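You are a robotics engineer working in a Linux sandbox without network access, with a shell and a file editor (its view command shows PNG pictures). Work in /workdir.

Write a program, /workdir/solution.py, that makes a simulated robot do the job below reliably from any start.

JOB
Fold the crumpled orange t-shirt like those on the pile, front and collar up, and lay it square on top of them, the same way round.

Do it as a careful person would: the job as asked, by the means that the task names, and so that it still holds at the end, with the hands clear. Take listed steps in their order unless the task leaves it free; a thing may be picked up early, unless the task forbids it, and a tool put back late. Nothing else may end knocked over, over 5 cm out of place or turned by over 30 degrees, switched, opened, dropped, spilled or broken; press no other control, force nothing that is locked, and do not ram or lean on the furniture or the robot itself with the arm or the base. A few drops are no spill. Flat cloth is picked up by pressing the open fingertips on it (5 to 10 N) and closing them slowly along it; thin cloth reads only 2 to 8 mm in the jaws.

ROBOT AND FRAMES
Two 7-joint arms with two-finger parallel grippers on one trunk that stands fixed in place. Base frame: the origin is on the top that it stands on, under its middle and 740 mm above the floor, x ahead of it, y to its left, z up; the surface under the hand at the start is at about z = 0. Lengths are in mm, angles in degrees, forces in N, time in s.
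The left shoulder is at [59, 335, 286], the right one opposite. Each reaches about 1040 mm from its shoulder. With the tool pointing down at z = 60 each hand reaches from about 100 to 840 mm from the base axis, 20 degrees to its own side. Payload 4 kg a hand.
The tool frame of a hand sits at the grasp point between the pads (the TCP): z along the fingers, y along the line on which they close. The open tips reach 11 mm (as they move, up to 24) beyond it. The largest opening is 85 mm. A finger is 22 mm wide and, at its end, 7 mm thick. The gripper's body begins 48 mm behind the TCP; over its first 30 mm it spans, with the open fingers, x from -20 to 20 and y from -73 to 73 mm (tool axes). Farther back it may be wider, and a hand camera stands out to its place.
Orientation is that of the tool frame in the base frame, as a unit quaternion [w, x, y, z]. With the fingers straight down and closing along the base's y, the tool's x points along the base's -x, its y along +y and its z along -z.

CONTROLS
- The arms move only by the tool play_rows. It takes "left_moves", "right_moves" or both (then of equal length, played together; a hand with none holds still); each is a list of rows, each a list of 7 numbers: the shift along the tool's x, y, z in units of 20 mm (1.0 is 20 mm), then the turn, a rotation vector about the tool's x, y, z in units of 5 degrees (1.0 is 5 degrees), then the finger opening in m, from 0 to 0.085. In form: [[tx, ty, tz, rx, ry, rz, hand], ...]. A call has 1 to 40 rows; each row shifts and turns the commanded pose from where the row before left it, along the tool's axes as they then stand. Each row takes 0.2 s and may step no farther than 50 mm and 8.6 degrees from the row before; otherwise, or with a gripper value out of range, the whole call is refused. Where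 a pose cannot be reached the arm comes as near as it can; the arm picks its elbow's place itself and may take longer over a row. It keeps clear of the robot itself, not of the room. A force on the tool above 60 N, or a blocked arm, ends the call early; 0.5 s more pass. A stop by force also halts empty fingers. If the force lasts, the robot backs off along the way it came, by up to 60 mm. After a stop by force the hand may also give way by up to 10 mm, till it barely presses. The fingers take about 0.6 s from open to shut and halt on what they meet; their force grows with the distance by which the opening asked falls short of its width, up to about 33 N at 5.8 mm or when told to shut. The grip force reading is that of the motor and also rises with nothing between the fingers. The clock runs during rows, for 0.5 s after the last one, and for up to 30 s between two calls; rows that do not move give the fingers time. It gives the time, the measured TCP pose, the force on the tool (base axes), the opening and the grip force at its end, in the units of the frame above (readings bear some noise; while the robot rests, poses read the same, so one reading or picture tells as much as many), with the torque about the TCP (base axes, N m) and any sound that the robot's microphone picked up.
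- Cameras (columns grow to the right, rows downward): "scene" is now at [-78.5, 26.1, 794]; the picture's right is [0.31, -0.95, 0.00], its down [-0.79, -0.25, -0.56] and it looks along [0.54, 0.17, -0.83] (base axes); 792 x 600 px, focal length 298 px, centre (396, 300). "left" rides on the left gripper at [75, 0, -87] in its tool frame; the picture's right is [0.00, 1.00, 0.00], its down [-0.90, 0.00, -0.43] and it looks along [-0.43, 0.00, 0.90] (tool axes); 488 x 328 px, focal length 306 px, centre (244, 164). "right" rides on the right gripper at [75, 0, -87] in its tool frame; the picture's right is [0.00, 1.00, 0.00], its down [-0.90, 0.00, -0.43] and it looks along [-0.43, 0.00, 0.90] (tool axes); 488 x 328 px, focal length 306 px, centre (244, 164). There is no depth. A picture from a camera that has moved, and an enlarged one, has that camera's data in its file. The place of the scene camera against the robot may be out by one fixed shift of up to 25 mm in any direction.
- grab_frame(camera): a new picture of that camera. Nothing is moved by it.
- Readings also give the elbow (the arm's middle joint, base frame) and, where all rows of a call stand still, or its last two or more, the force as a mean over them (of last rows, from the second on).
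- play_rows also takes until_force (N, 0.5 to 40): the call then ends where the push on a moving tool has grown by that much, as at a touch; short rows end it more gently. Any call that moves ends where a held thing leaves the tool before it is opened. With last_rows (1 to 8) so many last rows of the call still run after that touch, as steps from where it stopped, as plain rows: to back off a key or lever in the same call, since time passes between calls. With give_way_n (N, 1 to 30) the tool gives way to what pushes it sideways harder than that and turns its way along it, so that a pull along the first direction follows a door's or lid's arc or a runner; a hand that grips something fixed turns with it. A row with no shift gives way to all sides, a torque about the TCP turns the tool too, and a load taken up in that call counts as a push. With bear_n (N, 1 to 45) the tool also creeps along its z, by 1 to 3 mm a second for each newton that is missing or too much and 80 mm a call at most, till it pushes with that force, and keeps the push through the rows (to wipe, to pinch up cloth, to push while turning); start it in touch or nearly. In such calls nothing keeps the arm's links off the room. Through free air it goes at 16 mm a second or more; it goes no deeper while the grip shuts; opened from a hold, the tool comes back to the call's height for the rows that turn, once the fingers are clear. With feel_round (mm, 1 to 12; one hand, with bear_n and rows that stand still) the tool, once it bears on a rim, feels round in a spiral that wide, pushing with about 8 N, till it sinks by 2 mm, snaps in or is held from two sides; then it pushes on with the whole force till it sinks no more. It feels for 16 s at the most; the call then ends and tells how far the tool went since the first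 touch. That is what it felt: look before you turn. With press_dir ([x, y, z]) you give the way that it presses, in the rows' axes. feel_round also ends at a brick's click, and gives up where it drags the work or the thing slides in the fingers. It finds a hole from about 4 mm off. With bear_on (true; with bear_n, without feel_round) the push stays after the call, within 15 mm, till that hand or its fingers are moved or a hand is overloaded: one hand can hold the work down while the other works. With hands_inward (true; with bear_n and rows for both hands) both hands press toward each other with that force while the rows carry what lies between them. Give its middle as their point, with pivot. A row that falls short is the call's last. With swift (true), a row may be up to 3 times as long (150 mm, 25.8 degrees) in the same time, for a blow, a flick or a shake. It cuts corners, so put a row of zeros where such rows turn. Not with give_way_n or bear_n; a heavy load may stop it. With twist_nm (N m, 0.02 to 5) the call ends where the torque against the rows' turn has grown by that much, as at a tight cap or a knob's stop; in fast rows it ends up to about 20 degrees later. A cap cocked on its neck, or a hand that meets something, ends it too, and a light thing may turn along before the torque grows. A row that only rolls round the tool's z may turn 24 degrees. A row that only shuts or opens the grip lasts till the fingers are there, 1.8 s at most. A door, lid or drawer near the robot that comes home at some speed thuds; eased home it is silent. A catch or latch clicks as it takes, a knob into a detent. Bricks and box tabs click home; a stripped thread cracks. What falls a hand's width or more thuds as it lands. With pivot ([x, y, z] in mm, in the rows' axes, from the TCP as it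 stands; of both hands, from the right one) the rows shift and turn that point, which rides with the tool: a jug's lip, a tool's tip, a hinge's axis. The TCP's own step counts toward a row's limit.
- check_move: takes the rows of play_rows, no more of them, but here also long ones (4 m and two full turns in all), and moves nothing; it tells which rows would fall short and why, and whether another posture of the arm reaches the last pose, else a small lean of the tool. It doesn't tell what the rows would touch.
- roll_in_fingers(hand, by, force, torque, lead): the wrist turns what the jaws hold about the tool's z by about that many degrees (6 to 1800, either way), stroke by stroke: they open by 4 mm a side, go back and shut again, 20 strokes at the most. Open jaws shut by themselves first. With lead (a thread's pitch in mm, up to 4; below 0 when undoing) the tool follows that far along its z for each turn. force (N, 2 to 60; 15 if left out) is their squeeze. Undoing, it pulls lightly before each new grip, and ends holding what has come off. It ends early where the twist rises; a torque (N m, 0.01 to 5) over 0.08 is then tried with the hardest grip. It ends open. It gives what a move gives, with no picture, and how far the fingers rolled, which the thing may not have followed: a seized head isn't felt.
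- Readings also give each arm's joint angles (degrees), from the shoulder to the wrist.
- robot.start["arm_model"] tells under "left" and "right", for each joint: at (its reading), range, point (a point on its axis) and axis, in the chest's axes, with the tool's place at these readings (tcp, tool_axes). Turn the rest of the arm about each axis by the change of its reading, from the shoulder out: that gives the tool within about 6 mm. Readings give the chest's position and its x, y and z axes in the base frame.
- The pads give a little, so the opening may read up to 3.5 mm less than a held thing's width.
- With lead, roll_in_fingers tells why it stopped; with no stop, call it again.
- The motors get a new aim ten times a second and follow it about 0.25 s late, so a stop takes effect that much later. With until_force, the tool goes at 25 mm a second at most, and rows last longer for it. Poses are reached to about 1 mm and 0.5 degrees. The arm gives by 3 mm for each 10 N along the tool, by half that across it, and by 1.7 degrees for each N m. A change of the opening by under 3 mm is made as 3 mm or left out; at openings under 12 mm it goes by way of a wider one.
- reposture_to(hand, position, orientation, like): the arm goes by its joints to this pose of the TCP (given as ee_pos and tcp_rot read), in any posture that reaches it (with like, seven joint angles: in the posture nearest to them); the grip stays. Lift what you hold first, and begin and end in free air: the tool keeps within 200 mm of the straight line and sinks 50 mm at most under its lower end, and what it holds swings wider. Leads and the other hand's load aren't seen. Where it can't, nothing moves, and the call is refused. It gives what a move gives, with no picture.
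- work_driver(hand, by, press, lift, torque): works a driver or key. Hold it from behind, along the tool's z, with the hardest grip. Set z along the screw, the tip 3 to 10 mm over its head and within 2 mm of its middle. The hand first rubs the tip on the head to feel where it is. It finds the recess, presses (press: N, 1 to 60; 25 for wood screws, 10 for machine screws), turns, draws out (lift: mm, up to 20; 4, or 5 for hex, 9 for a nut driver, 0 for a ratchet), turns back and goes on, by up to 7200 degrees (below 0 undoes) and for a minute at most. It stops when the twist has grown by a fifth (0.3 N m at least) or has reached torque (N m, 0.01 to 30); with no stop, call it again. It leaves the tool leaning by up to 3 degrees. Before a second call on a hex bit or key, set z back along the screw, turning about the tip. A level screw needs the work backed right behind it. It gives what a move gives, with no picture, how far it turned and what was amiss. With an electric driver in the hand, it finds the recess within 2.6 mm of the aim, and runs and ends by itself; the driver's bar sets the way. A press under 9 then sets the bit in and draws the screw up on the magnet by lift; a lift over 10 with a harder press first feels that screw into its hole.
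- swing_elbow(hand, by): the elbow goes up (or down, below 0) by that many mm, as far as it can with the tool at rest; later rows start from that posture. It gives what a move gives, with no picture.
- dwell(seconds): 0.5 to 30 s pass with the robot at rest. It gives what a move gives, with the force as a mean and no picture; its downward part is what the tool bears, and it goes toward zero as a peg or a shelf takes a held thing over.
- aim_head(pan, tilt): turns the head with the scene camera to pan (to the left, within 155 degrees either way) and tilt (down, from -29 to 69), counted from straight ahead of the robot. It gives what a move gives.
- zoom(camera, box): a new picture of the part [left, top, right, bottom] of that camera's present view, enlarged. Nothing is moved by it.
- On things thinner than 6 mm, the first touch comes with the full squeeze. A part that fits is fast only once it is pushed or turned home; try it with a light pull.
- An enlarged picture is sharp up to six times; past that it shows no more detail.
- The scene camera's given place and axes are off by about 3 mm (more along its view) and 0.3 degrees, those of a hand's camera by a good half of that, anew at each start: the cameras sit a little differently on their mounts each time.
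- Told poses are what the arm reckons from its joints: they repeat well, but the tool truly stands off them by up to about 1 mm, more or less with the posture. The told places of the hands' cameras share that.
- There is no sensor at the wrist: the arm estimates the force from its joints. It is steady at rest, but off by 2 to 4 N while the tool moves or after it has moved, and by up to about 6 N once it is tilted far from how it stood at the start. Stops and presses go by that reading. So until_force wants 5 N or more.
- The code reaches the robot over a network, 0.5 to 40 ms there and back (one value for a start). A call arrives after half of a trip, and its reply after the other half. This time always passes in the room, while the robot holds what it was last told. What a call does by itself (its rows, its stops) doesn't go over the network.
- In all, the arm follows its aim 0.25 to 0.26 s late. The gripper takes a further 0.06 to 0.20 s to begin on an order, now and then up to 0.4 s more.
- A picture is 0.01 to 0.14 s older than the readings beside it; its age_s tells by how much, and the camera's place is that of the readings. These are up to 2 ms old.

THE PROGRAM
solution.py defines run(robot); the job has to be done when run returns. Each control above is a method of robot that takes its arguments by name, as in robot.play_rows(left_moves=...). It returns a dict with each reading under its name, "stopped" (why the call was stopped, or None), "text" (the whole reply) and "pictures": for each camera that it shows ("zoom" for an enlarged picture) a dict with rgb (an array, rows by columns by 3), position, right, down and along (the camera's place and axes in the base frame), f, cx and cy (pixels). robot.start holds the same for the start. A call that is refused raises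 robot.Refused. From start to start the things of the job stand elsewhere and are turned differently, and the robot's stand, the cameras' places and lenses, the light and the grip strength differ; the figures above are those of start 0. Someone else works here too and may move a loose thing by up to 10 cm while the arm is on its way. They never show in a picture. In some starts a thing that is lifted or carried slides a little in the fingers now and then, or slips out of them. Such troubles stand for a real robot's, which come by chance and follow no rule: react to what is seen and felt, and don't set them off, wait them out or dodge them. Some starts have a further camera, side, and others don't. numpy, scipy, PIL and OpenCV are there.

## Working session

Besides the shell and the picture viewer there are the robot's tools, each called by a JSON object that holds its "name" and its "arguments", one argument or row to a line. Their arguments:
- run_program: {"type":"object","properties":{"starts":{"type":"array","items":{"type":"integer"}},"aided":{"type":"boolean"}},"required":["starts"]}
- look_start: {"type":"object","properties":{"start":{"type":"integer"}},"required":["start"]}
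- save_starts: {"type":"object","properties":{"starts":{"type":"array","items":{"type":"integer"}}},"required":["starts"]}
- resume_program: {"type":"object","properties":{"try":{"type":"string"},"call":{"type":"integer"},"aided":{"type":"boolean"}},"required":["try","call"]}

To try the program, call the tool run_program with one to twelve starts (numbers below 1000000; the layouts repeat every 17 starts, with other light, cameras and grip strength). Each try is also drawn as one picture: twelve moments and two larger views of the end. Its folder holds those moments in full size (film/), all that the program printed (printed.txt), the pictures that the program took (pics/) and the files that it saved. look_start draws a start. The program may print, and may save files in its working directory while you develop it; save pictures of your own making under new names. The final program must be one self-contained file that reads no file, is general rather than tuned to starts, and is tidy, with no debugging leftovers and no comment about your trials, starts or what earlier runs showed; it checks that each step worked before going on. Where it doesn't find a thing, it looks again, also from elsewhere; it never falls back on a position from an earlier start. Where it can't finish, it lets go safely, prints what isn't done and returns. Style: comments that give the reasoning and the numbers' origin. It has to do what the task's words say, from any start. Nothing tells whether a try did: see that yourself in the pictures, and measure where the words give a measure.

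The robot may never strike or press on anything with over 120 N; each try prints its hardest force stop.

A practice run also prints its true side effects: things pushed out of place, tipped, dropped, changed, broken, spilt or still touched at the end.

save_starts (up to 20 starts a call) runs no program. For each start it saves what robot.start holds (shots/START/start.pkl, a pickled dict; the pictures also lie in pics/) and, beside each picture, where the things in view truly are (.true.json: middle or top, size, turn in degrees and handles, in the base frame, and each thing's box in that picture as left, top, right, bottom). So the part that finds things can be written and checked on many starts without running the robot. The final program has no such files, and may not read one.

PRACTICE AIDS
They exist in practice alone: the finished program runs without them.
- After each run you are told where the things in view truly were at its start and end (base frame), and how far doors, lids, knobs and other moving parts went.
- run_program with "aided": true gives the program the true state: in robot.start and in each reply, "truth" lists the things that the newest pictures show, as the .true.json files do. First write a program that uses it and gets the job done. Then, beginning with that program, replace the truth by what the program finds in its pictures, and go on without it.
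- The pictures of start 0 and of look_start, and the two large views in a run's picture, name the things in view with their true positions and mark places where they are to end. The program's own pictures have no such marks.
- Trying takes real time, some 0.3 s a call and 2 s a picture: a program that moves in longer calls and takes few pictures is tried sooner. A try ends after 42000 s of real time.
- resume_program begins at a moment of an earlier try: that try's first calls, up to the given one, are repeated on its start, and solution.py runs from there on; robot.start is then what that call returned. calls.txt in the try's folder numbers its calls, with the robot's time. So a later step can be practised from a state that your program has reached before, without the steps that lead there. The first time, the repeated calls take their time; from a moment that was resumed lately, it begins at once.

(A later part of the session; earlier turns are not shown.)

```bash
cd /workdir && cat dev/src/d_view.py dev/src/e_room.py
```

```text
# ------------------------------------------------------------------- views
# All seeing is done with the hand cameras, whose places are known best.  Their
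# pictures are mapped onto a plan of the table: row = y, column = x.
CELL, PLAN_ORIGIN, PLAN_SIZE = 2., np.array([-600., -1200]), (900, 1200)
# Picture axes in the tool frame: right, down, along.
CAMERA_AXES = np.array([[0, 1, 0], [-.9017, 0, -.4323], [-.4323, 0, .9017]])
FIELD = np.array([.77, .51])       # slopes of the picture's edges, less a small margin


def cells_to_mm(cells):
    return PLAN_ORIGIN + CELL * np.asarray(cells, float)


def look_up(plan, xy):
    """Values of a plan at points; those outside it get the value at its rim."""
    column, row = np.moveaxis(np.clip(np.rint((xy - PLAN_ORIGIN) / CELL), 0, np.array(PLAN_SIZE) - 1).astype(int), -1, 0)
    return plan[row, column]


def filled(polygon):
    plan = np.zeros(PLAN_SIZE[::-1], np.uint8)
    return cv2.fillPoly(plan, [np.rint((polygon - PLAN_ORIGIN) / CELL).astype(np.int32)], 1) > 0


def distance_to(mask):
    return CELL * np.minimum(cv2.distanceTransform((~mask).astype(np.uint8), cv2.DIST_L2, 5), 1000)


def opened(mask, width):
    """A mask without its parts that are narrower than this."""
    return cv2.morphologyEx(mask.astype(np.uint8), cv2.MORPH_OPEN, np.ones([int(width / CELL) | 1] * 2)) > 0


def outlines(mask, least):
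    """Outer outlines of the patches of at least this area, largest first."""
    found = cv2.findContours(mask.astype(np.uint8), cv2.RETR_EXTERNAL, cv2.CHAIN_APPROX_NONE)[0]
    found = sorted(found, key=cv2.contourArea, reverse=True)
    return [cells_to_mm(c[:, 0]) for c in found if cv2.contourArea(c) * CELL ** 2 >= least]


def area(outline):
    return cv2.contourArea(outline.astype(np.float32))


def covering(hand, poses):
    """Centres and radii of balls that cover an arm; the first seven are its upper arm."""
    balls = posture(hand, poses)[0]
    chain = np.concatenate([np.broadcast_to(SHOULDER[hand], balls[..., :1, :].shape), balls[..., :8, :]], -2)
    _, y, z = tool_axes(poses)
    links = [chain[..., i // 2, :] / 2 + chain[..., (i + 1) // 2, :] / 2 for i in range(17)]
    fingers = [poses[..., :3] - back * z + side * (poses[..., 6:] / 2 + 5) * y for back in (8, 30, 52) for side in (-1, 1)]
    return np.concatenate([np.stack(links + fingers, -2), balls[..., 8:, :]], -2), np.array([62] * 17 + [18] * 6 + [38] * 4)


def blocked(eye, rays, centres, radii):
    """Which lines of sight meet a ball."""
    centres = centres - eye[..., None, :]
    grazing = np.sqrt(np.maximum(dot(centres, centres) - radii ** 2, 0))
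    return (rays / length(rays)[..., None] @ np.swapaxes(centres, -1, -2) > grazing[..., None, :]).any(-1)


def unhidden(hand, poses, eye, axes, rays):
    """Which lines of sight of a hand's camera miss its fingers, its arm and the robot's posts."""
    slopes = rays @ np.swapaxes(axes, -1, -2)
    across, down = np.moveaxis(slopes[..., :2] / np.maximum(slopes[..., 2:], 1e-3), -1, 0)
    # The fingers rise from the lower edge of the picture; their tips are 125 mm from the lens.
    opening = poses[..., 6:]
    beside = abs(across) - opening / 2 / 125 + .01
    hidden = (down > .125 - (OPEN - opening) / 1200) & (beside > 0) & (beside < .08 + down)
    posts = np.array([(x, y, z, radius + 12) for x, y, radius, top in POSTS for z in range(0, top, 35)], float)
    centres, radii = covering(hand, poses)
    return ~(hidden | blocked(eye, rays, posts[:, :3], posts[:, 3]) | blocked(eye, rays, centres[..., :7, :], radii[:7]))


def sights(hand, poses, points):
    """The camera's place at these poses, its rays to the points, and which of them it shows."""
    tcp, tool = tool_frame(poses)
    eye, axes = tcp + tool @ CAMERA_AT, CAMERA_AXES @ np.swapaxes(tool, -1, -2)
    rays = points - eye[..., None, :]
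    slopes = rays @ np.swapaxes(axes, -1, -2)
    return eye, rays, (abs(slopes[..., :2]) < FIELD * slopes[..., 2:]).all(-1) & unhidden(hand, poses, eye, axes, rays)


def vantages(hand, centre):
    """Poses all over the hand's reach from which its camera looks at a point of the table."""
    turn, radius, z, roll = grid((-75, -45, -22, 0, 22, 45, 75), range(200, 701, 70), range(250, 571, 80), range(-135, 136, 45)).T
    course = np.clip(heading(hand, centre) + turn, -115, 115)
    poses = np.c_[around(hand, course, radius), z, course + roll, np.zeros((len(z), 2)), np.full(len(z), OPEN)]
    for _ in range(3):
        tcp, tool = tool_frame(poses)
        eye = tcp + tool @ CAMERA_AT
        away = centre - eye[:, :2]
        # The camera looks 26 degrees toward the fingers; the free part of its picture is 5 degrees above that.
        poses[:, 4:6] = unit(bearing(away)) * np.degrees(np.arctan2(length(away), eye[:, 2]))[:, None] + 21 * unit(poses[:, 3])
    return poses[length(poses[:, 4:6]) < 62]


class View:
    """A picture of a hand camera, without the parts that show the robot itself."""

    def __init__(self, picture, hand, poses):
        self.eye, self.focal = np.array(picture['position'], float), picture['f']
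        self.axes = np.array([picture[k] for k in ('right', 'down', 'along')], float)
        # Pixel indices name pixel centres, half a pixel in from the picture's own coordinates.
        self.centre = np.array([picture['cx'], picture['cy']]) - .5
        self.colour = cv2.GaussianBlur(picture['rgb'].astype(np.float32), (0, 0), .8) + 1
        height, width = self.colour.shape[:2]
        rays = at(grid(range(2, width, 4), range(2, height, 4)) - self.centre, self.focal) @ self.axes
        clear = (unhidden(hand, poses[hand], self.eye, self.axes, rays)
                 & ~blocked(self.eye, rays, *covering(OTHER[hand], poses[OTHER[hand]])))
        clear = clear.reshape(len(range(2, width, 4)), -1).T
        self.valid = cv2.resize(clear.astype(np.float32), (width, height)) > .9
        red, green, blue = np.moveaxis(self.colour, -1, 0)
        # Ratios of the channels hold in light and shade.  Orange cloth has at most
        # 45 % as much blue as red; the table and the wooden floor have over 60 %.
        self.orange = (blue < .45 * red) & (green > .42 * red) & (green < .8 * red) & (red > 25)

    def plan(self, image, height=0):
        """An image of this view on the plan, taken to lie at that height; 0 where it is not seen."""
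        steps = np.stack([(CELL, 0, 0), (0, CELL, 0), at(PLAN_ORIGIN, height) - self.eye], 1)
        lens = np.array([[self.focal, 0, self.centre[0]], [0, self.focal, self.centre[1]], [0, 0, 1]])
        return cv2.warpPerspective(image.astype(np.float32), lens @ self.axes @ steps, PLAN_SIZE,
                                   flags=cv2.INTER_LINEAR | cv2.WARP_INVERSE_MAP)

    def sample(self, image, points):
        """Values of an image at points in the room, and whether the view shows these."""
        slopes = (points - self.eye) @ self.axes.T
        where = (self.centre + self.focal * slopes[:, :2] / np.maximum(slopes[:, 2:], 1)).astype(np.float32)[None]
        values, shown = (cv2.remap(i.astype(np.float32), where, None, cv2.INTER_LINEAR)[0] for i in (image, self.valid))
        return values, shown > .99

    def ground(self):
        """The point of the table's plane behind each pixel."""
        rays = at(np.moveaxis(np.indices(self.valid.shape)[::-1], 0, -1) - self.centre, self.focal) @ self.axes
        return self.eye[:2] - rays[..., :2] * self.eye[2] / np.minimum(rays[..., 2:], -1)

    def shirt(self, margin=0):
        """The orange cloth with its print, widened by so many pixels."""
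        return ndimage.maximum_filter(ndimage.binary_fill_holes(self.orange), 2 * margin + 1)

    def seen(self, height=0):
        return self.plan(self.valid, height) > .99


# -------------------------------------------------------------------- room

def blend(views, image_of, height=0):
    """Mean of an image over the views on the plan, and where any of them sees."""
    total, count = 0, 0
    for view in views:
        seen = view.seen(height)
        total, count = total + (view.plan(image_of(view), height).T * seen.T).T, count + seen
    return (total.T / np.maximum(count, 1).T).T, count > 0


def find_table(views):
    """The table's four edges as (outward normal, offset), and those of them that are walls.

    An edge lies in the table's plane, so it falls on the same line in all views,
    and it is darker on its outer side: the floor, or the shadow in the seam to a
    wall.  Beyond a seam it gets bright again, and that tells the walls.
    """
    slope, count = 0, 0
    for view in views:
        shade = cv2.GaussianBlur(view.plan(np.log(view.colour.sum(-1))), (0, 0), 1.5)
        seen = cv2.erode(view.seen().astype(np.uint8), np.ones((11, 11)))
        slope, count = slope + np.stack(np.gradient(shade)[::-1], -1) * seen[..., None], count + seen
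    darker = -slope / np.maximum(count, 1)[..., None] / CELL
    rows, columns = np.nonzero(length(darker) > .008)       # 0.8 % a mm: above stains and soft shadows
    points, normals = cells_to_mm(np.c_[columns, rows]), bearing(darker[rows, columns])
    feet = np.array(POSTS, float)[:3, :2]

    def line(angle):
        offsets = points[abs(wrap(normals - angle)) < 12] @ unit(angle)
        votes, bins = np.histogram(offsets, np.arange((feet @ unit(angle)).max() + 35, 1500, 4))
        votes = np.convolve(votes, (1, 2, 1), 'same')
        return votes.max(), bins[votes.argmax()] + 2

    turn = max(np.arange(0, 90, .5), key=lambda a: sum(line(a + side)[0] for side in (0, 90, 180, 270)))
    edges = [(unit(turn + side), line(turn + side)[1]) for side in (0, 90, 180, 270)]
    corners = np.array([n * d + m * e for (n, d), (m, e) in zip(edges, edges[1:] + edges[:1])])
    light, seen = blend(views, lambda view: view.colour.sum(-1))
    walls = []
    for (normal, offset), a, b in zip(edges, np.roll(corners, 1, 0), corners):
        spots = np.linspace(a, b, 60)[:, None] + np.array([4, 8, 12, 60])[:, None] * normal
        values = look_up(light, spots)[look_up(seen, spots).all(1)]
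        if len(values) > 10 and np.median(values[:, :3].min(1) / values[:, 3]) < .85:
            walls.append((normal, offset + 8))
    return corners, walls


def rectangle(outline, near):
    """Frame at the centre of the least rectangle round an outline, turned least from `near`; its size."""
    centre, _, angle = cv2.minAreaRect(outline.astype(np.float32))
    frame = np.array([*centre, near + wrap(angle - near, 90)])
    return frame, np.ptp(to_local(frame, outline), axis=0)


class Pile:
    """The folded shirts: a frame at their middle with y toward the collar, their size and height."""

    def __init__(self, frame, size, top):
        self.frame, self.size, self.top = frame, size, top

    def local(self, margin=0):
        half = self.size / 2 + margin
        return box(half[0], -half[1], half[1])

    def outline(self, margin=0):
        return to_world(self.frame, self.local(margin))


class Room:
    """The table, its walls, and what stands on it apart from the orange shirt."""

    def __init__(self, views):
        self.corners, self.walls = find_table(views)
        self.top = filled(self.corners)
        self.to_edge = distance_to(~self.top) - distance_to(self.top)
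        # What the survey could not see counts as taken, except right round the robot's own posts.
        self.things = np.zeros_like(self.top)
        posts = np.any([filled(box(105, -105, 105) + (x, y)) for x, y, _, _ in POSTS[:3]], 0)
        self.blind = opened(self.top & ~np.any([view.seen() for view in views], 0) & ~posts, 50)
        self.note(views)

    def tint(self, view):
        """Colour of each pixel as against the bare table's, whatever the light and the camera's cast."""
        tint = np.log(view.colour[..., ::2] / view.colour[..., 1:2])
        on_table = look_up(self.top, view.ground()) & view.valid & ~view.orange
        if on_table.sum() < 2000:
            return np.zeros_like(tint)
        light = view.colour.sum(-1)
        return tint - np.median(tint[on_table & (light >= np.median(light[on_table]))], 0)

    def note(self, views):
        """Bring the plan of the things up to date where these views see.

        The table's own tint varies by 0.05; a pale blue basket differs from it by 0.2.
        """
        foreign, seen = blend(views, lambda v: (length(self.tint(v)) > .13) & ~v.shirt(9), 20)
        self.things = opened(np.where(seen, foreign > .5, self.things) & (self.to_edge > 12), 14)
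        self.outlines = [cv2.convexHull(o.astype(np.float32))[:, 0].astype(float) for o in outlines(self.things, 2500)]
        self.to_things = distance_to(np.any([self.blind] + [filled(o) for o in self.outlines], 0))

    def cramp(self, cloth):
        """How tight it is for cloth to lie at these points."""
        to_posts = np.min([length(cloth - (x, y)) - radius for x, y, radius, _ in POSTS[:3]], 0)
        return (excess(look_up(self.to_edge, cloth).min(-1), 45, -5) + excess(to_posts.min(-1), 45, 5)
                + excess(look_up(self.to_things, cloth).min(-1), 70, 15))

    def pile_outline(self):
        """The thing whose size is most like that of a shirt folded in thirds and in half."""
        misfits = [abs(np.log(np.sort(rectangle(o, 0)[1]) / (.58 * 2 * HEM, NECK[1] / 2))).max() for o in self.outlines]
        return self.outlines[np.argmin(misfits)] if misfits and min(misfits) < .25 else None

    def height_of(self, outline, views):
        """The height at which the pattern on a thing's top falls on the same spots in all views."""
        frame, size = rectangle(outline, 0)
        spots = to_world(frame, grid(*[np.arange(-half, half, 3) for half in size / 2 - 15]))
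        tints, heights, scatter = [self.tint(view) for view in views], np.arange(10, 110, 2), []
        for height in heights:
            values, seen = (np.array(part) for part in zip(*[v.sample(t, at(spots, height)) for v, t in zip(views, tints)]))
            count = seen.sum(0)
            mean = (values * seen[..., None]).sum(0) / np.maximum(count, 1)[:, None]
            scatter.append((length(values - mean) ** 2 * seen).sum() / max((count - 1).clip(0).sum(), 1))
        return float(heights[np.argmin(scatter)])

    def measure_pile(self, view, near, top):
        """The top shirt of the pile, from a view that shows all of it; None if it does not."""
        tint = view.plan(self.tint(view), top - 6)        # its rounded rim lies a little below its top
        seen = view.seen(top - 6)
        known = filled(near) & seen & (length(tint) > .13)
        if known.sum() * CELL ** 2 < 5000:
            return None
        colour = np.median(tint[known], 0)
        same = opened(seen & (length(tint - colour) < length(colour) / 2) & (self.to_edge > 0), 6)
        found = [o for o in outlines(same, 15000) if length(o.mean(0) - near.mean(0)) < 200]
        if not found or look_up(distance_to(~seen), found[0]).min() < 6:
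            return None
        frame, size = rectangle(found[0], 0)
        if size[0] > size[1]:
            frame, size = rectangle(found[0], frame[2] + 90)
        # A print sits on the chest, and that lies toward the fold, away from the collar.
        printed = (distance_to(~filled(found[0])) > 8) & ~same
        if printed.sum() * CELL ** 2 < 300:
            return None
        if to_local(frame, cells_to_mm(np.argwhere(printed)[:, ::-1])).mean(0)[1] > 0:
            frame[2] = wrap(frame[2] + 180)
        return Pile(frame, size, top)
```

```bash
cd /workdir && cat dev/src/f_plan.py dev/src/g_shirt.py
```

```text
# ----------------------------------------------------------------- strokes
# The shirt's right half, lying flat: x from its middle, y from its hem.  These
# are the measures of the small t-shirt, taken from pictures of it laid out.
HEM, ARMPIT, SLEEVE, SEAM, NECK, NAPE = 160, (161, 252), (205, 360), (130, 392), (50, 428), (0, 413)

# A stroke gives each hand that takes part a list of poses in some frame, as a
# rule a grip and then the way along which the cloth is led.
SPARE = 11         # the outer finger comes down this far outside the cloth's edge
THIN, THICK = 39, 51   # openings for a few layers and for the whole folded shirt


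def grip(edge, inward, opening=THIN, lean=2):
    """The pose of a pinch on an edge: its inner finger stays, its outer one sweeps the edge in.

    On a stack the fingers lean, so that the outer one is on the table while the
    inner one is on top of the cloth.
    """
    along = unit(inward)
    return pose(np.asarray(edge) + along * (opening - SPARE), max(2.5, .45 * lean), inward + 90, along * lean, opening)


def way(points, inward=90, tilt=(0, 0)):
    return [pose(p[:2], p[2], inward + 90, tilt) for p in points]


def arc(start, end, height, inward, count):
    """Half an ellipse from one point over to another."""
    angles = np.linspace(0, np.pi, count + 1)[1:, None]
    start, end = np.asarray(start, float), np.asarray(end, float)
    return way(start + (end - start) * (1 - np.cos(angles)) / 2 + np.sin(angles) * [0, 0, height], inward)


def pair(side):
    """Each hand with the sign of its x, given that of the left one."""
    return ('left', side), ('right', -side)


def drag(hand):
    """Hang the shirt from one point and draw it down along -y: its lowest point trails."""
    return {hand: way([(0, 440, 496), (0, 220, 255), (0, 0, 12)])}


def spread(side, span):
    """Hang it from two tips and draw it down along -y, so that it falls open behind the hands."""
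    return {h: way([(s * span / 2, 360, 400), (s * span / 2, 180, 195), (s * span / 2, 0, 11)], 90 + 90 * s)
            for h, s in pair(side)}


def lay_by_hem(side):
    """The collar touches first; the hands travel the shirt's length, or a pleat would be left across it."""
    return {h: way([(s * (HEM - 12), y, z) for y, z in ((447, 426), (242, 216), (47, 24), (22, 9))]) for h, s in pair(side)}


def take_side(side, sleeve_hand, sleeve=(SLEEVE[0], SLEEVE[1] - 14), hem=(HEM, 14)):
    return {h: [grip((side * x, y), 90 + 90 * side)] for h, (x, y) in ((sleeve_hand, sleeve), (OTHER[sleeve_hand], hem))}


def fold_side(grips, side, half_width, count=2):
    """Fold one side in by its sleeve and its hem corner; the bend takes up 18 mm of cloth."""
    stroke = {}
    for hand, (first,) in grips.items():
        end = side * (2 * half_width + 18) - first[0]
        stroke[hand] = [first, *arc(first[:3], (end, first[1], 11), .3 * abs(end - first[0]), 90 + 90 * side, count)]
    return stroke


def lay_across(side, sleeve_hand):
    """Lay the shirt down sideways, hanging from the sleeve and the hem corner that end on this side."""
    return {hand: way([(side * (x - 410), y, 370), (side * (x - 205), y, 190), (side * x, y, 11)], 90 + 90 * side)
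            for hand, (x, y) in ((sleeve_hand, (SLEEVE[0] - 28, SLEEVE[1] - 14)), (OTHER[sleeve_hand], (HEM - 28, 14)))}


def tow(side, half_span, distance):
    """Draw the strip nearer by its hem."""
    grips = {h: grip((s * half_span, 0), 90, lean=4) for h, s in pair(side)}
    return {h: [g, *way([(g[0], g[1] - distance, 9)])] for h, g in grips.items()}


def fold_in_half(side, half_span, edges=(412, 412), count=2):
    """Take the strip by its shoulders and bring them over to the hem."""
    stroke = {}
    for (hand, s), edge in zip(pair(side), edges):
        first = grip((s * half_span, edge), -90, lean=6)
        x = s * (half_span + 3)                    # a little wider keeps the collar edge taut
        stroke[hand] = [first, *arc((x, first[1], 16), (x, 38, 26), 150, -90, count)]
    return stroke


def take_packet(side, half_span, size):
    """Take the folded shirt (frame at its middle, y to the collar) by its collar end and let it hang."""
    return {h: [grip((s * half_span, size / 2), -90, THICK, 9),
                *way([(s * half_span, size / 2 - 60, 76), (s * half_span, size / 2 - 150, size + 20)], -90)]
            for h, s in pair(side)}


def lay_packet(side, half_span, size, top):
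    """Set its fold down, then swing its collar end down round it: nothing slides on what lies below."""
    hang = size - (THICK - SPARE)
    steps = ((0, hang + 60), (0, hang + 12), (25, hang - 3), (.5 * hang, .79 * hang), (.87 * hang, .42 * hang), (hang + 10, 24))
    return {h: way([(s * half_span, y - size / 2 - 12, top + z) for y, z in steps], -90, (0, -15)) for h, s in pair(side)}


def put(frame, stroke):
    """A stroke in a frame, or in each of many frames."""
    return {h: placed(np.asarray(frame)[..., None, :], np.array(poses)) for h, poses in stroke.items()}


def joined(first, second):
    """One stroke after another.  Two hands turn with the line between them, so that the cloth is not wrung."""
    stroke = {}
    for hand in first:
        old = np.array(first[hand])
        new = np.array(np.broadcast_to(second[hand], old.shape[:-2] + second[hand].shape[-2:]))
        if len(first) == 2:
            turn = bearing(second['left'] - second['right']) - bearing(np.subtract(first['left'], first['right']))[..., -1:]
        else:
            turn = heading(hand, new) - heading(hand, old)[..., -1:]
        new[..., 3] = old[..., -1:, 3] + turn
        stroke[hand] = np.concatenate([old, new], -2)
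    return stroke


def moved(frames, x, y, turn=0):
    return np.concatenate([to_world(frames, np.array([x, y], float)), frames[..., 2:] + turn], -1)


def rate(room, stroke, keep=7):
    """Strain of a stroke with the best tilts and each camera on its better side; and the stroke so done.

    For many frames at once, only the strains are given.
    """
    fits = {}
    for hand, poses in stroke.items():
        both = np.stack([poses, poses + [0, 0, 0, 180, 0, 0, 0]], -3)
        grips = int(poses[..., 0, 6].max() > 0)
        # Rather than roll the wrist near its stop, a hand twists the tuft that it holds.
        roll = np.unwrap(wrap(both[..., 3] - heading(hand, both)), period=360)
        twist = np.clip(np.clip(roll, -135, 135) - roll, -50, 50) * (np.arange(roll.shape[-1]) >= grips)
        both[..., 3] += twist
        if len(stroke) == 2:
            # A camera that stands out toward a near hand needs both hands to lean apart.
            across = (stroke[OTHER[hand]] - poses)[..., None, :, :2]
            facing = (dot(unit(both[..., 3]), across) > .7 * length(across)) & (length(across) < 220)
            both[..., 4:6] += 10 * facing[..., None] * unit(both[..., 3])
        parts = [eased(hand, both[..., :grips, :], room.walls, keep, True), eased(hand, both[..., grips:, :], room.walls, keep)]
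        options, balls, strain = (np.concatenate(p, axis) for p, axis in zip(zip(*parts), (-3, -4, -2)))
        near = excess(look_up(room.to_things, both[..., :2]), 85, 40) + excess(look_up(room.to_edge, both[..., :2]), 45, 10)
        extra = excess(abs(roll + twist), 160, 185) + (twist / 45) ** 2 + near * (both[..., 2] < 40)
        options[..., grips:, :, :] = both[..., grips:, None, :]      # along the way, the tilts are chosen when it is played
        fits[hand] = options, balls, strain + extra[..., None]
    hands = [h for h in HANDS if h in stroke]
    # The axes are: frames, first camera's side, second one's, poses, first tilt, second tilt.
    total = fits[hands[0]][2][..., :, None, :, :, None]
    if len(hands) == 2:
        total = total + fits['right'][2][..., None, :, :, None, :] + crowding(
            fits['left'][1][..., :, None, :, :, None, :, :], fits['right'][1][..., None, :, :, None, :, :, :])
    each = total.min((-1, -2))
    whole = (each.max(-1) + each.mean(-1)) / 2
    if whole.ndim > 2:
        return whole.min((-1, -2)), None
    sides = np.unravel_index(whole.argmin(), whole.shape)
    tilts = np.array([np.unravel_index(t.argmin(), t.shape) for t in total[sides]]).T
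    return whole.min(), {h: fits[h][0][side, np.arange(len(tilt)), tilt] for h, side, tilt in zip(hands, sides, tilts)}


def least(room, *strokes, keep=1):
    return np.min([rate(room, stroke, keep)[0] for stroke in strokes], 0)


def patch(half_widths):
    """Points that cover a shape given as (y, half width) pairs."""
    rows, widths = np.array(half_widths, float).T
    rows_at = np.unique(np.r_[rows, np.arange(rows[0], rows[-1], 60)])
    return np.array([(share * np.interp(y, rows, widths), y) for y in rows_at for share in np.linspace(-1, 1, 7)])


def best_frame(room, cloth, costs):
    """The frame on the table in which the cloth has room and the strokes strain the arms least."""
    def ranked(frames, keep):
        total = room.cramp(to_world(frames[:, None], cloth))
        for cost, count in zip([None, *costs], np.geomspace(keep, keep / 10, len(costs) + 1)):
            total = total + (cost(frames) if cost else 0)
            order = np.argsort(total)[:int(count)]
            frames, total = frames[order], total[order]
        return frames, total

    spots = grid(np.arange(0, 900, 35), np.arange(-800, 800, 35))
    spots = spots[(look_up(room.to_edge, spots) > 0)
                  & (np.max([length(spots - SHOULDER[h][:2]) for h in HANDS], 0) < 1000)]
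    frames = np.array([(*spot, turn) for spot in spots for turn in range(0, 360, 10)], float)
    frames, total = ranked(frames[room.cramp(to_world(frames[:, None], cloth)) < 2 * LIMIT], 4000)
    if not len(frames):
        raise Trouble('there is no room on the table')
    frames, total = ranked((frames[:4, None] + grid((-14, 0, 14), (-14, 0, 14), (-4, 0, 4))).reshape(-1, 3), 1000)
    return frames[0], total[0]


DRAGGED = patch(((-25, 40), (250, 125), (480, 100)))
SPREAD = patch(((-30, 240), (60, 225), (110, 170), (325, 165)))
FLAT = patch(((0, HEM), (250, HEM + 10), (360, SLEEVE[0]), (NECK[1], 60)))
STRIP = patch(((0, 92), (NECK[1], 92)))
TOWS = (0, 70, 140, 210)


class Layout:
    """Where on the table each step is done."""

    def __init__(self, room, pile):
        self.room, self.pile = room, pile
        self.choose_pile_place()
        # Folding in half turns the collar end round, so the hands' sides swap between the two frames.
        side, half = -self.side, pile.size[0] / 2
        self.flat = best_frame(room, FLAT, [
            lambda f: least(room, put(f, lay_by_hem(side))),
            *[lambda f, s=s: least(room, *[put(f, fold_side(take_side(s, h), s, half)) for h in HANDS]) for s in (1, -1)],
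            lambda f: least(room, *[put(f, lay_across(s, h)) for s in (1, -1) for h in HANDS]) / 2,
            lambda f: np.min([self.finishing(f, distance) for distance in TOWS], 0)])[0]
        self.drags = {h: best_frame(room, DRAGGED, [
            lambda f: least(room, put(f, drag(h))),
            lambda f: least(room, put(f, {h: [grip((0, -20), 90)], OTHER[h]: [grip((0, 470), -90)]})),
            lambda f: least(room, put(f, {OTHER[h]: [grip((0, 280), -90)]}))])[0] for h in HANDS}
        self.spread, _, self.spread_side = min(((*best_frame(room, SPREAD, [
            lambda f: least(room, put(f, spread(side, 440))),
            lambda f: least(room, put(f, {h: [grip((s * 148, 300), -90)] for h, s in pair(side)})),
            *[lambda f, h=h, s=s: least(room, put(f, {h: [grip((s * 90, 320), -90 - s * 35)],
                                                      OTHER[h]: [grip((-s * 220, 0), 90 - s * 55)]}))
              for h, s in pair(side)]]), side) for side in (-1, 1)), key=lambda found: found[1])

    def onto_pile(self, side, frame):
        return put(frame, lay_packet(side, self.pile.size[0] / 2 - 24, self.pile.size[1], self.pile.top))

    def choose_pile_place(self):
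        """Which hand takes which side of the pile, and how far the pile must slide for both to reach it."""
        shifts = np.array([(0, 0)] + [unit(a) * d for a in (0, 90, 180, 270) for d in range(40, 321, 40)])
        frames = np.array([moved(self.pile.frame, *shift) for shift in shifts])
        price = 6 * (length(shifts) > 0) + length(shifts) / 80
        price += excess(look_up(self.room.to_edge, to_world(frames[:, None], self.pile.local())).min(-1), 20, -5)
        costs = {side: price + least(self.room, self.onto_pile(side, frames), keep=4) for side in (-1, 1)}
        self.side = min(costs, key=lambda side: costs[side].min())
        self.shift = shifts[costs[self.side].argmin()]

    def finishing(self, frames, distance):
        """Strain of the last steps if the strip is first towed this far."""
        half, size = self.pile.size[0] / 2, self.pile.size[1]
        towed = moved(frames, 0, -distance)
        carry = joined(put(moved(towed, 0, size / 2, 180), take_packet(self.side, half - 24, size)),
                       self.onto_pile(self.side, moved(self.pile.frame, *self.shift)))
        carry = {h: poses[..., [0, 2, 3, -1], :] for h, poses in carry.items()}
        cost = least(self.room, put(towed, fold_in_half(-self.side, half - 16)), keep=4) + least(self.room, carry, keep=4)
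        if distance:
            cost = cost + 2 + least(self.room, put(frames, tow(-self.side, half - 20, distance)), keep=4)
        return cost + self.room.cramp(to_world(towed[..., None, :], STRIP))


# ------------------------------------------------------------------- shirt
HALF_OUTLINE = np.array([(0, 0), (HEM, 0), ARMPIT, SLEEVE, SEAM, NECK, NAPE], float)
BODY = border(np.r_[HALF_OUTLINE, HALF_OUTLINE[-2:0:-1] * (-1, 1)], 12)
BODY = BODY[(BODY[:, 1] < ARMPIT[1] - 25) | (abs(BODY[:, 0]) < 100)]     # the sleeves lie differently each time
DISC = np.array([spot for spot in grid(*[range(-48, 49, 6)] * 2) if length(spot) < 50])


class Shirt:
    """The orange shirt as seen from above.  Where views overlap, the earlier one counts."""

    def __init__(self, views, room, height):
        cloth = seen = np.zeros(PLAN_SIZE[::-1], bool)
        for view in views:
            cloth, seen = np.where(seen, cloth, view.plan(view.orange, height) > .5), seen | view.seen(height)
        cloth &= seen & (room.to_edge > -100)
        found = outlines(~opened(~cloth, 6), 3000)
        self.found = bool(found)
        if not found:
            return
        line = ndimage.gaussian_filter1d(found[0], 1.5, axis=0, mode='wrap')
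        along = np.cumsum(length(line - np.roll(line, 1, 0)))
        self.outline = np.stack([np.interp(np.arange(0, along[-1], CELL), along, c, period=along[-1]) for c in line.T], 1)
        inside = filled(found[0])
        self.depth = distance_to(~inside) - distance_to(inside)       # negative outside the cloth
        self.whole = look_up(distance_to(~seen), self.outline).min() > 6
        self.to_print = distance_to(~cloth & inside)
        self.print = cells_to_mm(np.argwhere(opened(inside & seen & ~cloth, 8))[:, ::-1])
        self.shows_print = len(self.print) * CELL ** 2 > 700

    def tip(self, score):
        """The point of the outline with the highest score, and the bearing from there into the cloth."""
        point = self.outline[np.argmax(score)]
        return point, bearing(DISC[look_up(self.depth, point + DISC) > 0].mean(0))

    def farthest(self, point):
        return self.tip(length(self.outline - point))

    def edge(self, frame, axis, sign, where):
        """How far the cloth reaches along an axis of a frame, in a finger's width round `where` on the other axis."""
        local = to_local(frame, self.outline)
        off = abs(local[:, 1 - axis] - where)
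        return np.max(sign * local[off < off.min() + 5, axis])

    def hem(self):
        """The hem's frame and half width if it lies open: a straight edge of its length between square corners."""
        line, count = self.outline, len(self.outline)
        if cv2.contourArea(line.astype(np.float32), True) < 0:
            line = line[::-1]                                        # anticlockwise, with the cloth on its left
        bend = wrap(bearing(np.roll(line, -18, 0) - line) - bearing(line - np.roll(line, 18, 0)))
        corners = np.flatnonzero((bend > 45) & (bend == ndimage.maximum_filter1d(bend, 41, mode='wrap')))
        best = None, 1
        for a, b in ((a, b) for a in corners for b in corners if 1.65 * HEM < length(line[b] - line[a]) < 2.15 * HEM):
            frame = np.array([*(line[a] + line[b]) / 2, bearing(line[b] - line[a])])
            local = to_local(frame, np.roll(line, -a, 0))
            end = (b - a) % count
            sides = local[-np.arange(20, 70)] - local[0], local[(end + np.arange(20, 70)) % count] - local[end]
            misfit = max(abs(local[:end, 1]).max() / 30, abs(wrap(bearing(np.concatenate(sides)) - 90)).max() / 30)
            if misfit < best[1]:
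                best = (frame, local[end, 0]), misfit
        return best[0]

    def fit(self, points, frame):
        """The frame near the given one in which these points lie best on the outline, and their misfit.

        The misfit leaves out the worst twentieth of them: a turned-up corner does not count.
        """
        for step in (16, 8, 4, 2, 1):
            frames = frame + grid(*[range(-2, 3)] * 3) * (step, step, step / 4)
            frame = frames[np.minimum(abs(look_up(self.depth, to_world(frames[:, None], points))), 25).mean(-1).argmin()]
        return frame, np.percentile(abs(look_up(self.depth, to_world(frame, points))), 95)

    def squared(self, near):
        """Frame and size of the rectangle that the shirt fills, and by how much its outline strays from that.

        Each side lies where the outline runs along it for the most part.
        """
        frame = rectangle(self.outline, near)[0]
        for _ in range(3):
            local = to_local(frame, self.outline)
            sides = np.r_[local.T, -local.T] / np.tile(np.ptp(local, axis=0), 2)[:, None]
            sides = [local[(sides.argmax(0) == i) & (abs(sides[1 - i % 2]) < .4)] for i in range(4)]
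            if min(map(len, sides)) < 10:
                return frame, np.ptp(local, axis=0), np.inf
            reach = np.array([np.median(side[:, i % 2]) for i, side in enumerate(sides)])
            slant = np.mean([np.polyfit(side[:, 1], side[:, 0], 1)[0] for side in sides[::2]])
            frame = moved(frame, *(reach[:2] + reach[2:]) / 2, -np.degrees(slant))
        size = reach[:2] - reach[2:]
        return frame, size, abs((abs(to_local(frame, self.outline)) - size / 2).max(1)).max()
```

```bash
cd /workdir && cat dev/src/h_hands.py dev/src/i_job.py
```

```text
# ------------------------------------------------------------------ skills

def inward_of(grip):
    """A grip's direction into the cloth and its lean; it always leans that way a little."""
    along = unit(grip[3] - 90)
    lean = dot(grip[4:6], along)
    return along * np.sign(lean), abs(lean)


def spanned(poses, span):
    """Poses of both hands, moved apart or together to this distance."""
    line = poses['left'][..., :2] - poses['right'][..., :2]
    shift = line * (span / length(line) - 1)[..., None] / 2
    return {h: poses[h] + np.concatenate([sign * shift, 0 * poses[h][..., 2:]], -1) for h, sign in pair(1)}


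def bridge(start, end, bulge):
    """A way from some poses to others for hands that hold the shirt: up first, and never farther apart."""
    share = np.array([0, .15, .3, .5, .7, .85, 1])

    def between(a, b):
        return np.linspace(a, b, 21)[np.rint(20 * share).astype(int)]

    ways = {h: between(start[h], end[h]) for h in start}
    middle = np.mean([way[:, :2] for way in ways.values()], 0)
    middle += unit(bearing(middle)) * bulge * np.sin(np.pi * share)[:, None]
    half = 0
    if len(ways) == 2:
        lines = np.array([poses['left'][:2] - poses['right'][:2] for poses in (start, end)])
        half = unit(90 + between(*wrap(bearing(lines) - 90))) * between(*length(lines))[:, None] / 2
    for hand, way in ways.items():
        way[:, :2] = middle + half * dict(pair(1))[hand]
        way[:, 2] = np.interp(share, (0, .5), (max(start[hand][2], CLEAR), end[hand][2]))
        way[:, 3] = heading(hand, way) + between(*[wrap(p[hand][3] - heading(hand, p[hand])) for p in (start, end)])
        way[:, 6] = 0
    return {h: list(way) for h, way in ways.items()}


class Hands:
    """Looking, pinching, leading the cloth and letting it go."""

    def __init__(self, robot):
        self.robot, self.arms, self.room, self.holding = robot, Arms(robot), None, []

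    def view(self, hand):
        return View(self.robot.grab_frame(camera=hand)['pictures'][hand], hand, self.arms.pose)

    def sweep(self):
        """Views of the whole table, from poses near the robot and high above what stands there."""
        def lookout(hand, angle, radius, z, lean):
            return pose(around(hand, angle, radius), z, angle, unit(angle) * lean, OPEN)

        arms, views = self.arms, []
        arms.move({h: [changed(p, around(h, heading(h, p), 330) - p[:2], z=330)] for h, p in arms.pose.items()})
        for hand in HANDS:
            arms.straighten(hand, lookout(hand, np.clip(heading(hand, arms.pose[hand]), -25, 25), 370, 440, 25))
        for place in [(a, 420, 510, 35) for a in (-50, 0, 45)] + [(a, 290, 450, 10) for a in (45, 0, -60)]:
            arms.travel({h: lookout(h, *place) for h in HANDS})
            views += [self.view(h) for h in HANDS]
        return views

    def effort(self, hand, poses):
        """The price of going to poses: about 0.05 a row."""
        now = self.arms.pose[hand]
        roll = wrap(poses[:, 3] - heading(hand, poses)) - wrap(now[3] - heading(hand, now))
        return length(poses[:, :3] - now[:3]) / 900 + abs(roll) / 160

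    def look_at(self, points):
        """Bring one camera over the points and the other to where it sees the rest; the hands in that order."""
        options = {}
        for hand in HANDS:
            poses = vantages(hand, points[:, :2].mean(0))
            balls, strain = strain_of(hand, poses, self.room.walls)
            poses, balls, strain = (part[strain < LIMIT / 2] for part in (poses, balls, strain))
            eye, rays, shown = sights(hand, poses, points)
            # Near and steep is best: then the unknown height of the cloth matters least.
            blur = (length(rays) / 500 + 4 * (length(rays[..., :2]) / rays[..., 2]) ** 2).mean(1)
            options[hand] = poses, balls, eye, rays, shown, strain + self.effort(hand, poses), blur
        scores = {h: cost + blur + 30 * (~shown).mean(1) for h, (*_, shown, cost, blur) in options.items()}
        first = min(HANDS, key=lambda h: scores[h].min() if len(scores[h]) else np.inf)
        second = OTHER[first]
        goal, goal_balls, goal_eye, goal_rays, seen = (part[scores[first].argmin()] for part in options[first][:5])
        poses, balls, eye, rays, shown, cost, blur = options[second]
        shown = shown & ~blocked(eye, rays, *covering(first, goal))
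        seen = seen & ~blocked(goal_eye, goal_rays, *covering(second, poses))
        score = cost + blur / 8 + 2 * crowding(balls, goal_balls) + (20 * ~seen + 20 * ~(seen | shown) + ~shown).mean(1)
        self.arms.travel({first: goal, second: poses[score.argmin()]})
        return first, second

    def find_shirt(self, points, height=4):
        """Look at the shirt where it is expected; if it isn't all there, look where it goes on, or everywhere."""
        views = []
        for _ in range(3):
            for hand in self.look_at(at(points, height)):
                views.append(self.view(hand))
                shirt = Shirt(views, self.room, height)
                if shirt.found and shirt.whole:
                    self.room.note(views[:1])
                    return shirt
            if not shirt.found:
                shirt = Shirt(self.sweep(), self.room, height)
                if not shirt.found:
                    raise Trouble('the orange shirt is nowhere in view')
            middle = shirt.outline.mean(0)
            points = middle + 1.25 * (shirt.outline[::20] - middle)
        return shirt

    def park(self, hand, others):
        """A pose for an idle hand, out of the way of the other one and of the cloth that hangs from that."""
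        angle, radius, z = grid(range(-105, 106, 15), (270, 350, 430), (250, 350, 450)).T
        now = self.arms.pose[hand]
        poses = np.c_[around(hand, angle, radius), z, angle + np.clip(wrap(now[3] - heading(hand, now)), -90, 90),
                      unit(angle) * (z[:, None] - 250) / 8, np.full(len(z), OPEN)]
        balls, strain = strain_of(hand, poses, self.room.walls)
        near = crowding(balls[:, None], posture(OTHER[hand], others)[0] * 1.) + excess(length(poses[:, None, :2] - others[:, :2]), 350, 120)
        return poses[np.argmin(strain + near.max(1) + self.effort(hand, poses))]

    def approach(self, stroke):
        goals = {h: changed(poses[0], z=poses[0, 2] + CLEAR) for h, poses in stroke.items()}
        for hand, poses in stroke.items():
            if OTHER[hand] not in stroke:
                along = np.concatenate([np.linspace(a, b, 5) for a, b in zip(poses, poses[1:])])
                goals[OTHER[hand]] = self.park(OTHER[hand], along)
        self.arms.travel(goals)

    def aim(self, hand, grip, shirt):
        """Check from close by that the shirt lies as it was seen, and set the grip on its edge anew."""
        view, (inward, lean) = self.view(hand), inward_of(grip)
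        spots = grip[:2] + 1.8 * DISC
        cloth, shown = view.sample(view.orange, at(spots, 8))
        depth = np.where(look_up(shirt.to_print, spots) > 30, look_up(shirt.depth, spots), 0)
        if np.mean(shown & (abs(depth) > 22) & ((cloth > .5) != (depth > 0))) > .05:
            raise Trouble('the shirt is not where it was seen')
        edge = grip[:2] - inward * (grip[6] - SPARE)
        spots = edge + turned(grid(range(-16, 17), (-7, 0, 7)), bearing(inward))
        cloth, shown = (part.reshape(-1, 3) for part in view.sample(view.orange, at(spots, 1 + lean)))
        first = np.argmax((cloth > .5).any(1))
        return changed(grip, inward * (first - 16)) if first and shown.all() else grip

    def pinch(self, grips):
        """Close the fingers along the table, the inner ones standing still."""
        rows = {}
        for hand, grip in grips.items():
            inward, lean = inward_of(grip)
            slope = np.sin(np.radians(lean))
            corner = 9 * abs(np.sin(np.radians(dot(grip[4:6], unit(grip[3])))))    # a tipped finger stands on its corner
            # The outer finger, 7 mm thick, is aimed 1.5 mm into the table; the arm's give makes 5 N of that.
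            rows[hand] = [changed(grip, -inward * o / 2, corner + max(grip[2], (o + 7) * slope - 1.5) - o / 2 * slope, o)
                          for o in np.linspace(grip[6], 0, 7)]
        self.arms.play({h: [changed(r[0], z=r[0][2] + up) for up in (62, 26, 7, 0)] for h, r in rows.items()})
        self.holding = list(grips)
        if lean < 3:
            self.arms.play(rows, bear_n=7)
        else:
            self.arms.play({h: r[1:] for h, r in rows.items()})
        if min(self.arms.reading[h + '_finger_force'] for h in grips) < 25:
            self.arms.play({h: [changed(self.arms.pose[h], opening=0)] for h in grips})
        self.check_hold()

    def check_hold(self):
        if not all(self.arms.holds(h) for h in self.holding):
            raise Trouble('a hand holds no cloth')

    def carry(self, goals):
        """Bring the cloth to poses of the hands that hold it."""
        start, plans = {h: self.arms.pose[h] for h in goals}, []
        for bulge in (0, 70, -70, 140):
            plans.append(self.arms.plan(bridge(start, goals, bulge), 42))
            if plans[-1][1] < LIMIT / 2:
                break
        tracks, strain = min(plans, key=lambda plan: plan[1])
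        if strain > 2 * LIMIT:
            raise Trouble('no free way for the shirt')
        self.arms.play(tracks)
        self.check_hold()

    def span(self):
        return length(self.arms.pose['left'][:2] - self.arms.pose['right'][:2])

    def stretch(self, span):
        """Draw the hands apart to this span, or till the cloth between them is taut; the span to go on with."""
        if span - self.span() < 8:
            return span
        goals = spanned(self.arms.pose, span)
        count = int((span - self.span()) / 9) + 1
        taut = self.arms.play({h: np.linspace(self.arms.pose[h], goals[h], count + 1)[1:] for h in HANDS}, until_force=5)
        self.check_hold()
        return self.span() - 8 * taut

    def release(self, directions):
        """Open a little and wipe along the table: that smooths the tuft out and leaves nothing on the fingers."""
        now = self.arms.pose
        self.arms.play({h: [changed(now[h], far * d, now[h][2] + up, 16)
                            for far, up in ((5, 0), (10, 0), (19, 0), (27, 0), (35, 0), (35, 35), (35, 70))]
                        for h, d in directions.items()})
        self.holding = []

    def perform(self, shirt, options, step=32, hang=None, span=None):
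        """Do the easiest of some strokes; returns its number.

        The cloth is carried to the pose numbered `hang`, and there stretched to `span` at the most.
        """
        ratings = [rate(self.room, stroke) for stroke in options]
        choice = int(np.argmin([strain for strain, _ in ratings]))
        strain, stroke = ratings[choice]
        if strain > 2 * LIMIT:
            raise Trouble('the hands cannot reach')
        self.approach(stroke)
        self.pinch({h: self.aim(h, poses[0], shirt) for h, poses in stroke.items()})
        rest = {h: poses[hang or 1:] for h, poses in stroke.items()}
        if hang:
            if hang > 1:
                self.arms.move({h: list(poses[1:hang]) for h, poses in stroke.items()}, step)
            if span:
                rest = spanned(rest, min(span, self.span()))
            self.carry({h: poses[0] for h, poses in rest.items()})
            if span:
                rest = spanned(rest, self.stretch(span))
            rest = {h: poses[1:] for h, poses in rest.items()}
        self.arms.move({h: list(poses) for h, poses in rest.items()}, step)
        self.check_hold()
        self.release({h: unit(bearing(poses[-1] - poses[-2])) for h, poses in stroke.items()})
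        return choice

    def let_go(self):
        """After trouble: set down what is still held, open, and lift the hands clear."""
        arms = self.arms
        held = [h for h in self.holding if arms.holds(h)]
        self.holding = []
        steps = [lambda: arms.move({h: [changed(arms.pose[h], z=min(arms.pose[h][2], CLEAR))] for h in held})] if held else []
        steps += [lambda: arms.play({h: [changed(p, opening=max(p[6], THIN))] for h, p in arms.pose.items()}),
                  lambda: arms.move({h: [changed(p, z=max(p[2], 1.5 * CLEAR))] for h, p in arms.pose.items()})]
        for step in steps:
            try:
                step()
            except Trouble as trouble:
                print('while letting go:', trouble)

    def push(self, pile, shift):
        """Slide the pile by the sides of the open fingers, set against its lowest shirt."""
        along, options = unit(bearing(shift)), []
        # The fingers are 22 mm wide.  They lean back, so that the gripper stays clear of the upper shirts.
        contact = -along * (abs(along) @ pile.size / 2 + 12)
        spots = to_world(pile.frame, np.array([contact - 22 * along, contact + shift]))
        ahead = pile.frame[2] + bearing(shift)
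        for hand, flip, lean, sideways in ((h, f, l, s) for h in HANDS for f in (0, 180) for l in (12, 24, 36) for s in (0, 8, -8)):
            poses = np.array([pose(spot, 10 + abs(sideways) * .8, ahead + flip, turned((lean, sideways), ahead), OPEN) for spot in spots])
            strain = strain_of(hand, np.linspace(*poses, 5), self.room.walls)[1].max()
            options.append((strain + abs(lean - 24) / 12 + abs(sideways) / 4, hand, poses))
        strain, hand, poses = min(options, key=lambda option: option[0])
        if strain > 2 * LIMIT:
            raise Trouble('the pile cannot be pushed from there')
        self.approach({hand: poses})
        back = changed(poses[1], -22 * unit(ahead))
        for goal, step in ((poses[0], 30), (poses[1], 12), (back, 20), (changed(back, z=CLEAR), 45)):
            now = self.arms.pose[hand]
            self.arms.play({hand: paced({hand: np.array([now, [*goal[:3], *now[3:]]])}, step)[hand][1:]})


# --------------------------------------------------------------------- job
STEPS = 16


class Job:
    """Looks at the shirt, does the step that its state calls for, and looks again."""

    def __init__(self, robot):
        self.hands = Hands(robot)
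        self.room = self.pile = self.layout = None
        self.expected = None        # points that the shirt should now cover
        self.frame = None           # the shirt's own frame, once it has lain flat and face down
        self.unfolding = 0          # how many of the unfolding steps are done
        self.lays = 0               # lays by the hem since the last of them
        self.hand = None            # the hand that did the last drag
        self.shift = np.zeros(2)    # how far the pile stands from its place, in its own frame
        self.stacked = False

    def survey(self):
        views = self.hands.sweep()
        self.room = self.hands.room = Room(views)
        self.hands.arms.walls = self.room.walls
        shirt, outline = Shirt(views, self.room, 20), self.room.pile_outline()
        if not shirt.found or outline is None:
            raise Trouble('the shirt or the pile was not found')
        self.expected = shirt.outline[::20]
        self.pile = self.find_pile(outline, views=views)
        self.layout = Layout(self.room, self.pile)

    def find_pile(self, outline, views=None):
        """Measure the pile near an outline; look wider if it is not all there."""
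        for scale in (1.3, 2.2, 3):
            middle = outline.mean(0)
            hands = self.hands.look_at(at(middle + scale * (border(outline, 60) - middle), 40))
            seen = [self.hands.view(h) for h in hands[:2 if views else 1]]
            top = self.room.height_of(outline, seen + views) if views else self.pile.top
            pile = self.room.measure_pile(seen[0], outline, top)
            if pile:
                self.room.note(seen[:1])
                return pile
        raise Trouble('the pile was not found')

    def do(self, shirt, options, frame, shape, **how):
        self.expected = np.r_[shirt.outline[::20], to_world(frame, shape)]      # if it fails, it is anywhere there
        choice = self.hands.perform(shirt, options, **how)
        self.expected = to_world(frame, shape)
        return choice

    # Unfolding.  Whatever point a shirt hangs from, its lowest point is a sleeve or a hem corner.  Hung from that,
    # the lowest is the one diagonally opposite.  Held by these two, it shows a third; held by two neighbours,
    # it falls open.

    def drag(self, shirt, grips):
        options = [(h, joined({h: [g]}, put(self.layout.drags[h], drag(h)))) for g in grips for h in HANDS]
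        self.expected = shirt.outline[::20]
        self.hand = options[self.hands.perform(shirt, [stroke for _, stroke in options], step=42, hang=1)][0]
        self.expected = to_world(self.layout.drags[self.hand], DRAGGED)

    def drag_heap(self, shirt):
        spots = grid(*[range(-150, 151, 25)] * 2) + shirt.outline.mean(0)
        spots = spots[look_up(shirt.depth, spots) > min(30, shirt.depth.max() / 2)]
        spots = spots[np.random.permutation(len(spots))[:10]]
        self.drag(shirt, [pose(spot, 12, a + 90, 2 * unit(a), 60) for spot in spots for a in (0, 90)])

    def spread(self, shirt, tips, span):
        lay = put(self.layout.spread, spread(self.layout.spread_side, span))
        options = [joined({h: [grip(point, inward + turn)] for h, (point, inward), turn in zip(hands, tips, turns)}, lay)
                   for hands in (HANDS, HANDS[::-1]) for turns in grid(*[(0, -25, 25)] * 2)]
        self.do(shirt, options, self.layout.spread, SPREAD, hang=1, span=span)

    def unfold(self, shirt):
        stage, self.unfolding, self.lays = self.unfolding, 0, 0
        if stage == 0:
            self.drag_heap(shirt)
        elif stage <= 2:
            trailing = shirt.farthest(self.layout.drags[self.hand][:2])
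            if stage == 1:
                self.drag(shirt, [grip(trailing[0], trailing[1] + turn) for turn in (0, -25, 25)])
            else:
                self.spread(shirt, (trailing, shirt.farthest(trailing[0])), 380)
        else:
            x, y = to_local(self.layout.spread, shirt.outline).T
            lowest = shirt.tip(y)
            ends = [shirt.tip(sign * x - y) for sign in (1, -1)]
            self.spread(shirt, (lowest, max(ends, key=lambda end: length(end[0] - lowest[0]))), 470)
        self.unfolding = (stage + 1) % 5

    def lay_flat(self, shirt, frame, half):
        lay = put(self.layout.flat, lay_by_hem(-self.layout.side))
        corners = {s: grip((s * (half - 10), -shirt.edge(frame, 1, -1, s * (half - 10))), 90) for s in (1, -1)}
        options = [joined(put(frame, {h: [corners[s]] for h, s in pair(side)}), lay) for side in (1, -1)]
        self.lays += 1
        self.do(shirt, options, self.layout.flat, FLAT, step=30, hang=1, span=2 * HEM - 24)

    def side_grips(self, shirt, frame, side, sleeve_hand):
        x, y = to_local(frame, shirt.outline).T
        sleeve = y[np.argmax(side * x + y / 2)] - 14
        return take_side(side, sleeve_hand, *[(shirt.edge(frame, 0, side, y), y) for y in (sleeve, 14)])

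    def turn_over(self, shirt, frame):
        options = [joined(put(frame, self.side_grips(shirt, frame, s, h)), put(self.layout.flat, lay_across(-s, h)))
                   for s in (1, -1) for h in HANDS]
        self.do(shirt, options, self.layout.flat, FLAT, step=30, hang=1, span=335)

    def fold_side(self, shirt, side, half_width):
        options = [put(self.frame, fold_side(self.side_grips(shirt, self.frame, side, h), side, half_width, 8)) for h in HANDS]
        self.do(shirt, options, self.frame, FLAT, step=25)

    def halve(self, shirt, frame, size):
        """Fold the strip in half, after drawing it nearer if that makes the rest easier."""
        layout, half_span = self.layout, size[0] / 2 - 16
        self.frame = moved(frame, 0, -size[1] / 2)
        distance = min(TOWS, key=lambda d: layout.finishing(self.frame, d))
        if distance:
            stroke = put(self.frame, tow(-layout.side, half_span, distance))
            return self.do(shirt, [stroke], moved(self.frame, 0, -distance), STRIP, step=25)
        edges = [shirt.edge(self.frame, 1, 1, s * half_span) for _, s in pair(-layout.side)]
        self.do(shirt, [put(self.frame, fold_in_half(-layout.side, half_span, edges, 10))], self.frame, STRIP, step=32)

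    def stack(self, shirt, frame, size):
        layout = self.layout
        if length(layout.shift - self.shift) > 0:
            self.pile = self.find_pile(self.pile.outline())
            self.hands.push(self.pile, layout.shift)
            self.pile.frame, self.shift = moved(self.pile.frame, *layout.shift), layout.shift
        self.pile = self.find_pile(self.pile.outline())
        half_span = size[0] / 2 - 22
        stroke = joined(put(frame, take_packet(layout.side, half_span, size[1])),
                        put(self.pile.frame, lay_packet(layout.side, half_span, size[1], self.pile.top)))
        self.do(shirt, [stroke], self.pile.frame, self.pile.local(60), step=22, hang=3, span=2 * half_span + 4)
        self.stacked = True

    def fold(self, shirt):
        """Do the next fold if the shirt lies as the last one should have left it; tell whether it does."""
        width, long = self.pile.size
        frame, size, stray = shirt.squared(self.frame[2])
        print('squared', frame, size, stray, shirt.shows_print)
        if stray < 20 and abs(size[0] - width) < 18:
            if shirt.shows_print and abs(size[1] - long) < 24:
                self.stack(shirt, moved(frame, 0, 0, 180), size)
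                return True
            if not shirt.shows_print and abs(size[1] - NECK[1]) < 24:
                self.halve(shirt, frame, size)
                return True
        for side in (1, -1):
            frame, misfit = shirt.fit(BODY[side * BODY[:, 0] < 60], self.frame)
            reach = np.array([shirt.edge(frame, 0, side, y) for y in range(30, 370, 30)])
            print('side', side, frame, misfit, reach)
            if misfit < 16 and abs(reach - width / 2).max() < 18:
                self.frame = frame
                # The second fold makes up half of the first one's error: both the width and the collar's place count.
                self.fold_side(shirt, -side, width / 2 - (np.median(reach) - width / 2) / 2)
                return True
        return False

    def step(self):
        shirt = self.hands.find_shirt(self.expected)
        if self.frame is not None and self.fold(shirt):
            return
        self.frame, hem = None, shirt.hem()
        if hem:
            frame, misfit = shirt.fit(BODY, hem[0])
            print('hem', hem, frame, misfit, shirt.shows_print)
            in_place = length(to_world(frame, FLAT) - to_world(self.layout.flat, FLAT)).max() < 40
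            if misfit < 30 and shirt.shows_print and self.lays < 3:
                return self.turn_over(shirt, frame)
            if misfit < 14 and in_place and not shirt.shows_print:
                self.frame, self.unfolding = frame, 0
                return self.fold_side(shirt, 1, self.pile.size[0] / 2)
            if self.lays < 3:
                return self.lay_flat(shirt, *hem)
        self.unfold(shirt)

    def finish(self):
        shirt = self.hands.find_shirt(self.expected, self.pile.top + 8)
        frame, size, stray = shirt.squared(self.pile.frame[2])
        print('on pile', to_local(self.pile.frame, frame[:2]), wrap(frame[2] - self.pile.frame[2]), size, stray, shirt.shows_print)
        if length(self.shift):
            self.hands.push(self.pile, -self.shift)
            self.hands.find_shirt(to_world(moved(self.pile.frame, *-self.shift), self.pile.local(60)), self.pile.top + 8)


def run(robot):
    job = Job(robot)
    job.survey()
    for _ in range(STEPS):
        try:
            job.step()
            if job.stacked:
                return job.finish()
        except Trouble as trouble:
            print('trouble:', trouble)
            job.hands.let_go()
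    print('Not done: the shirt is not folded and on the pile.')
```

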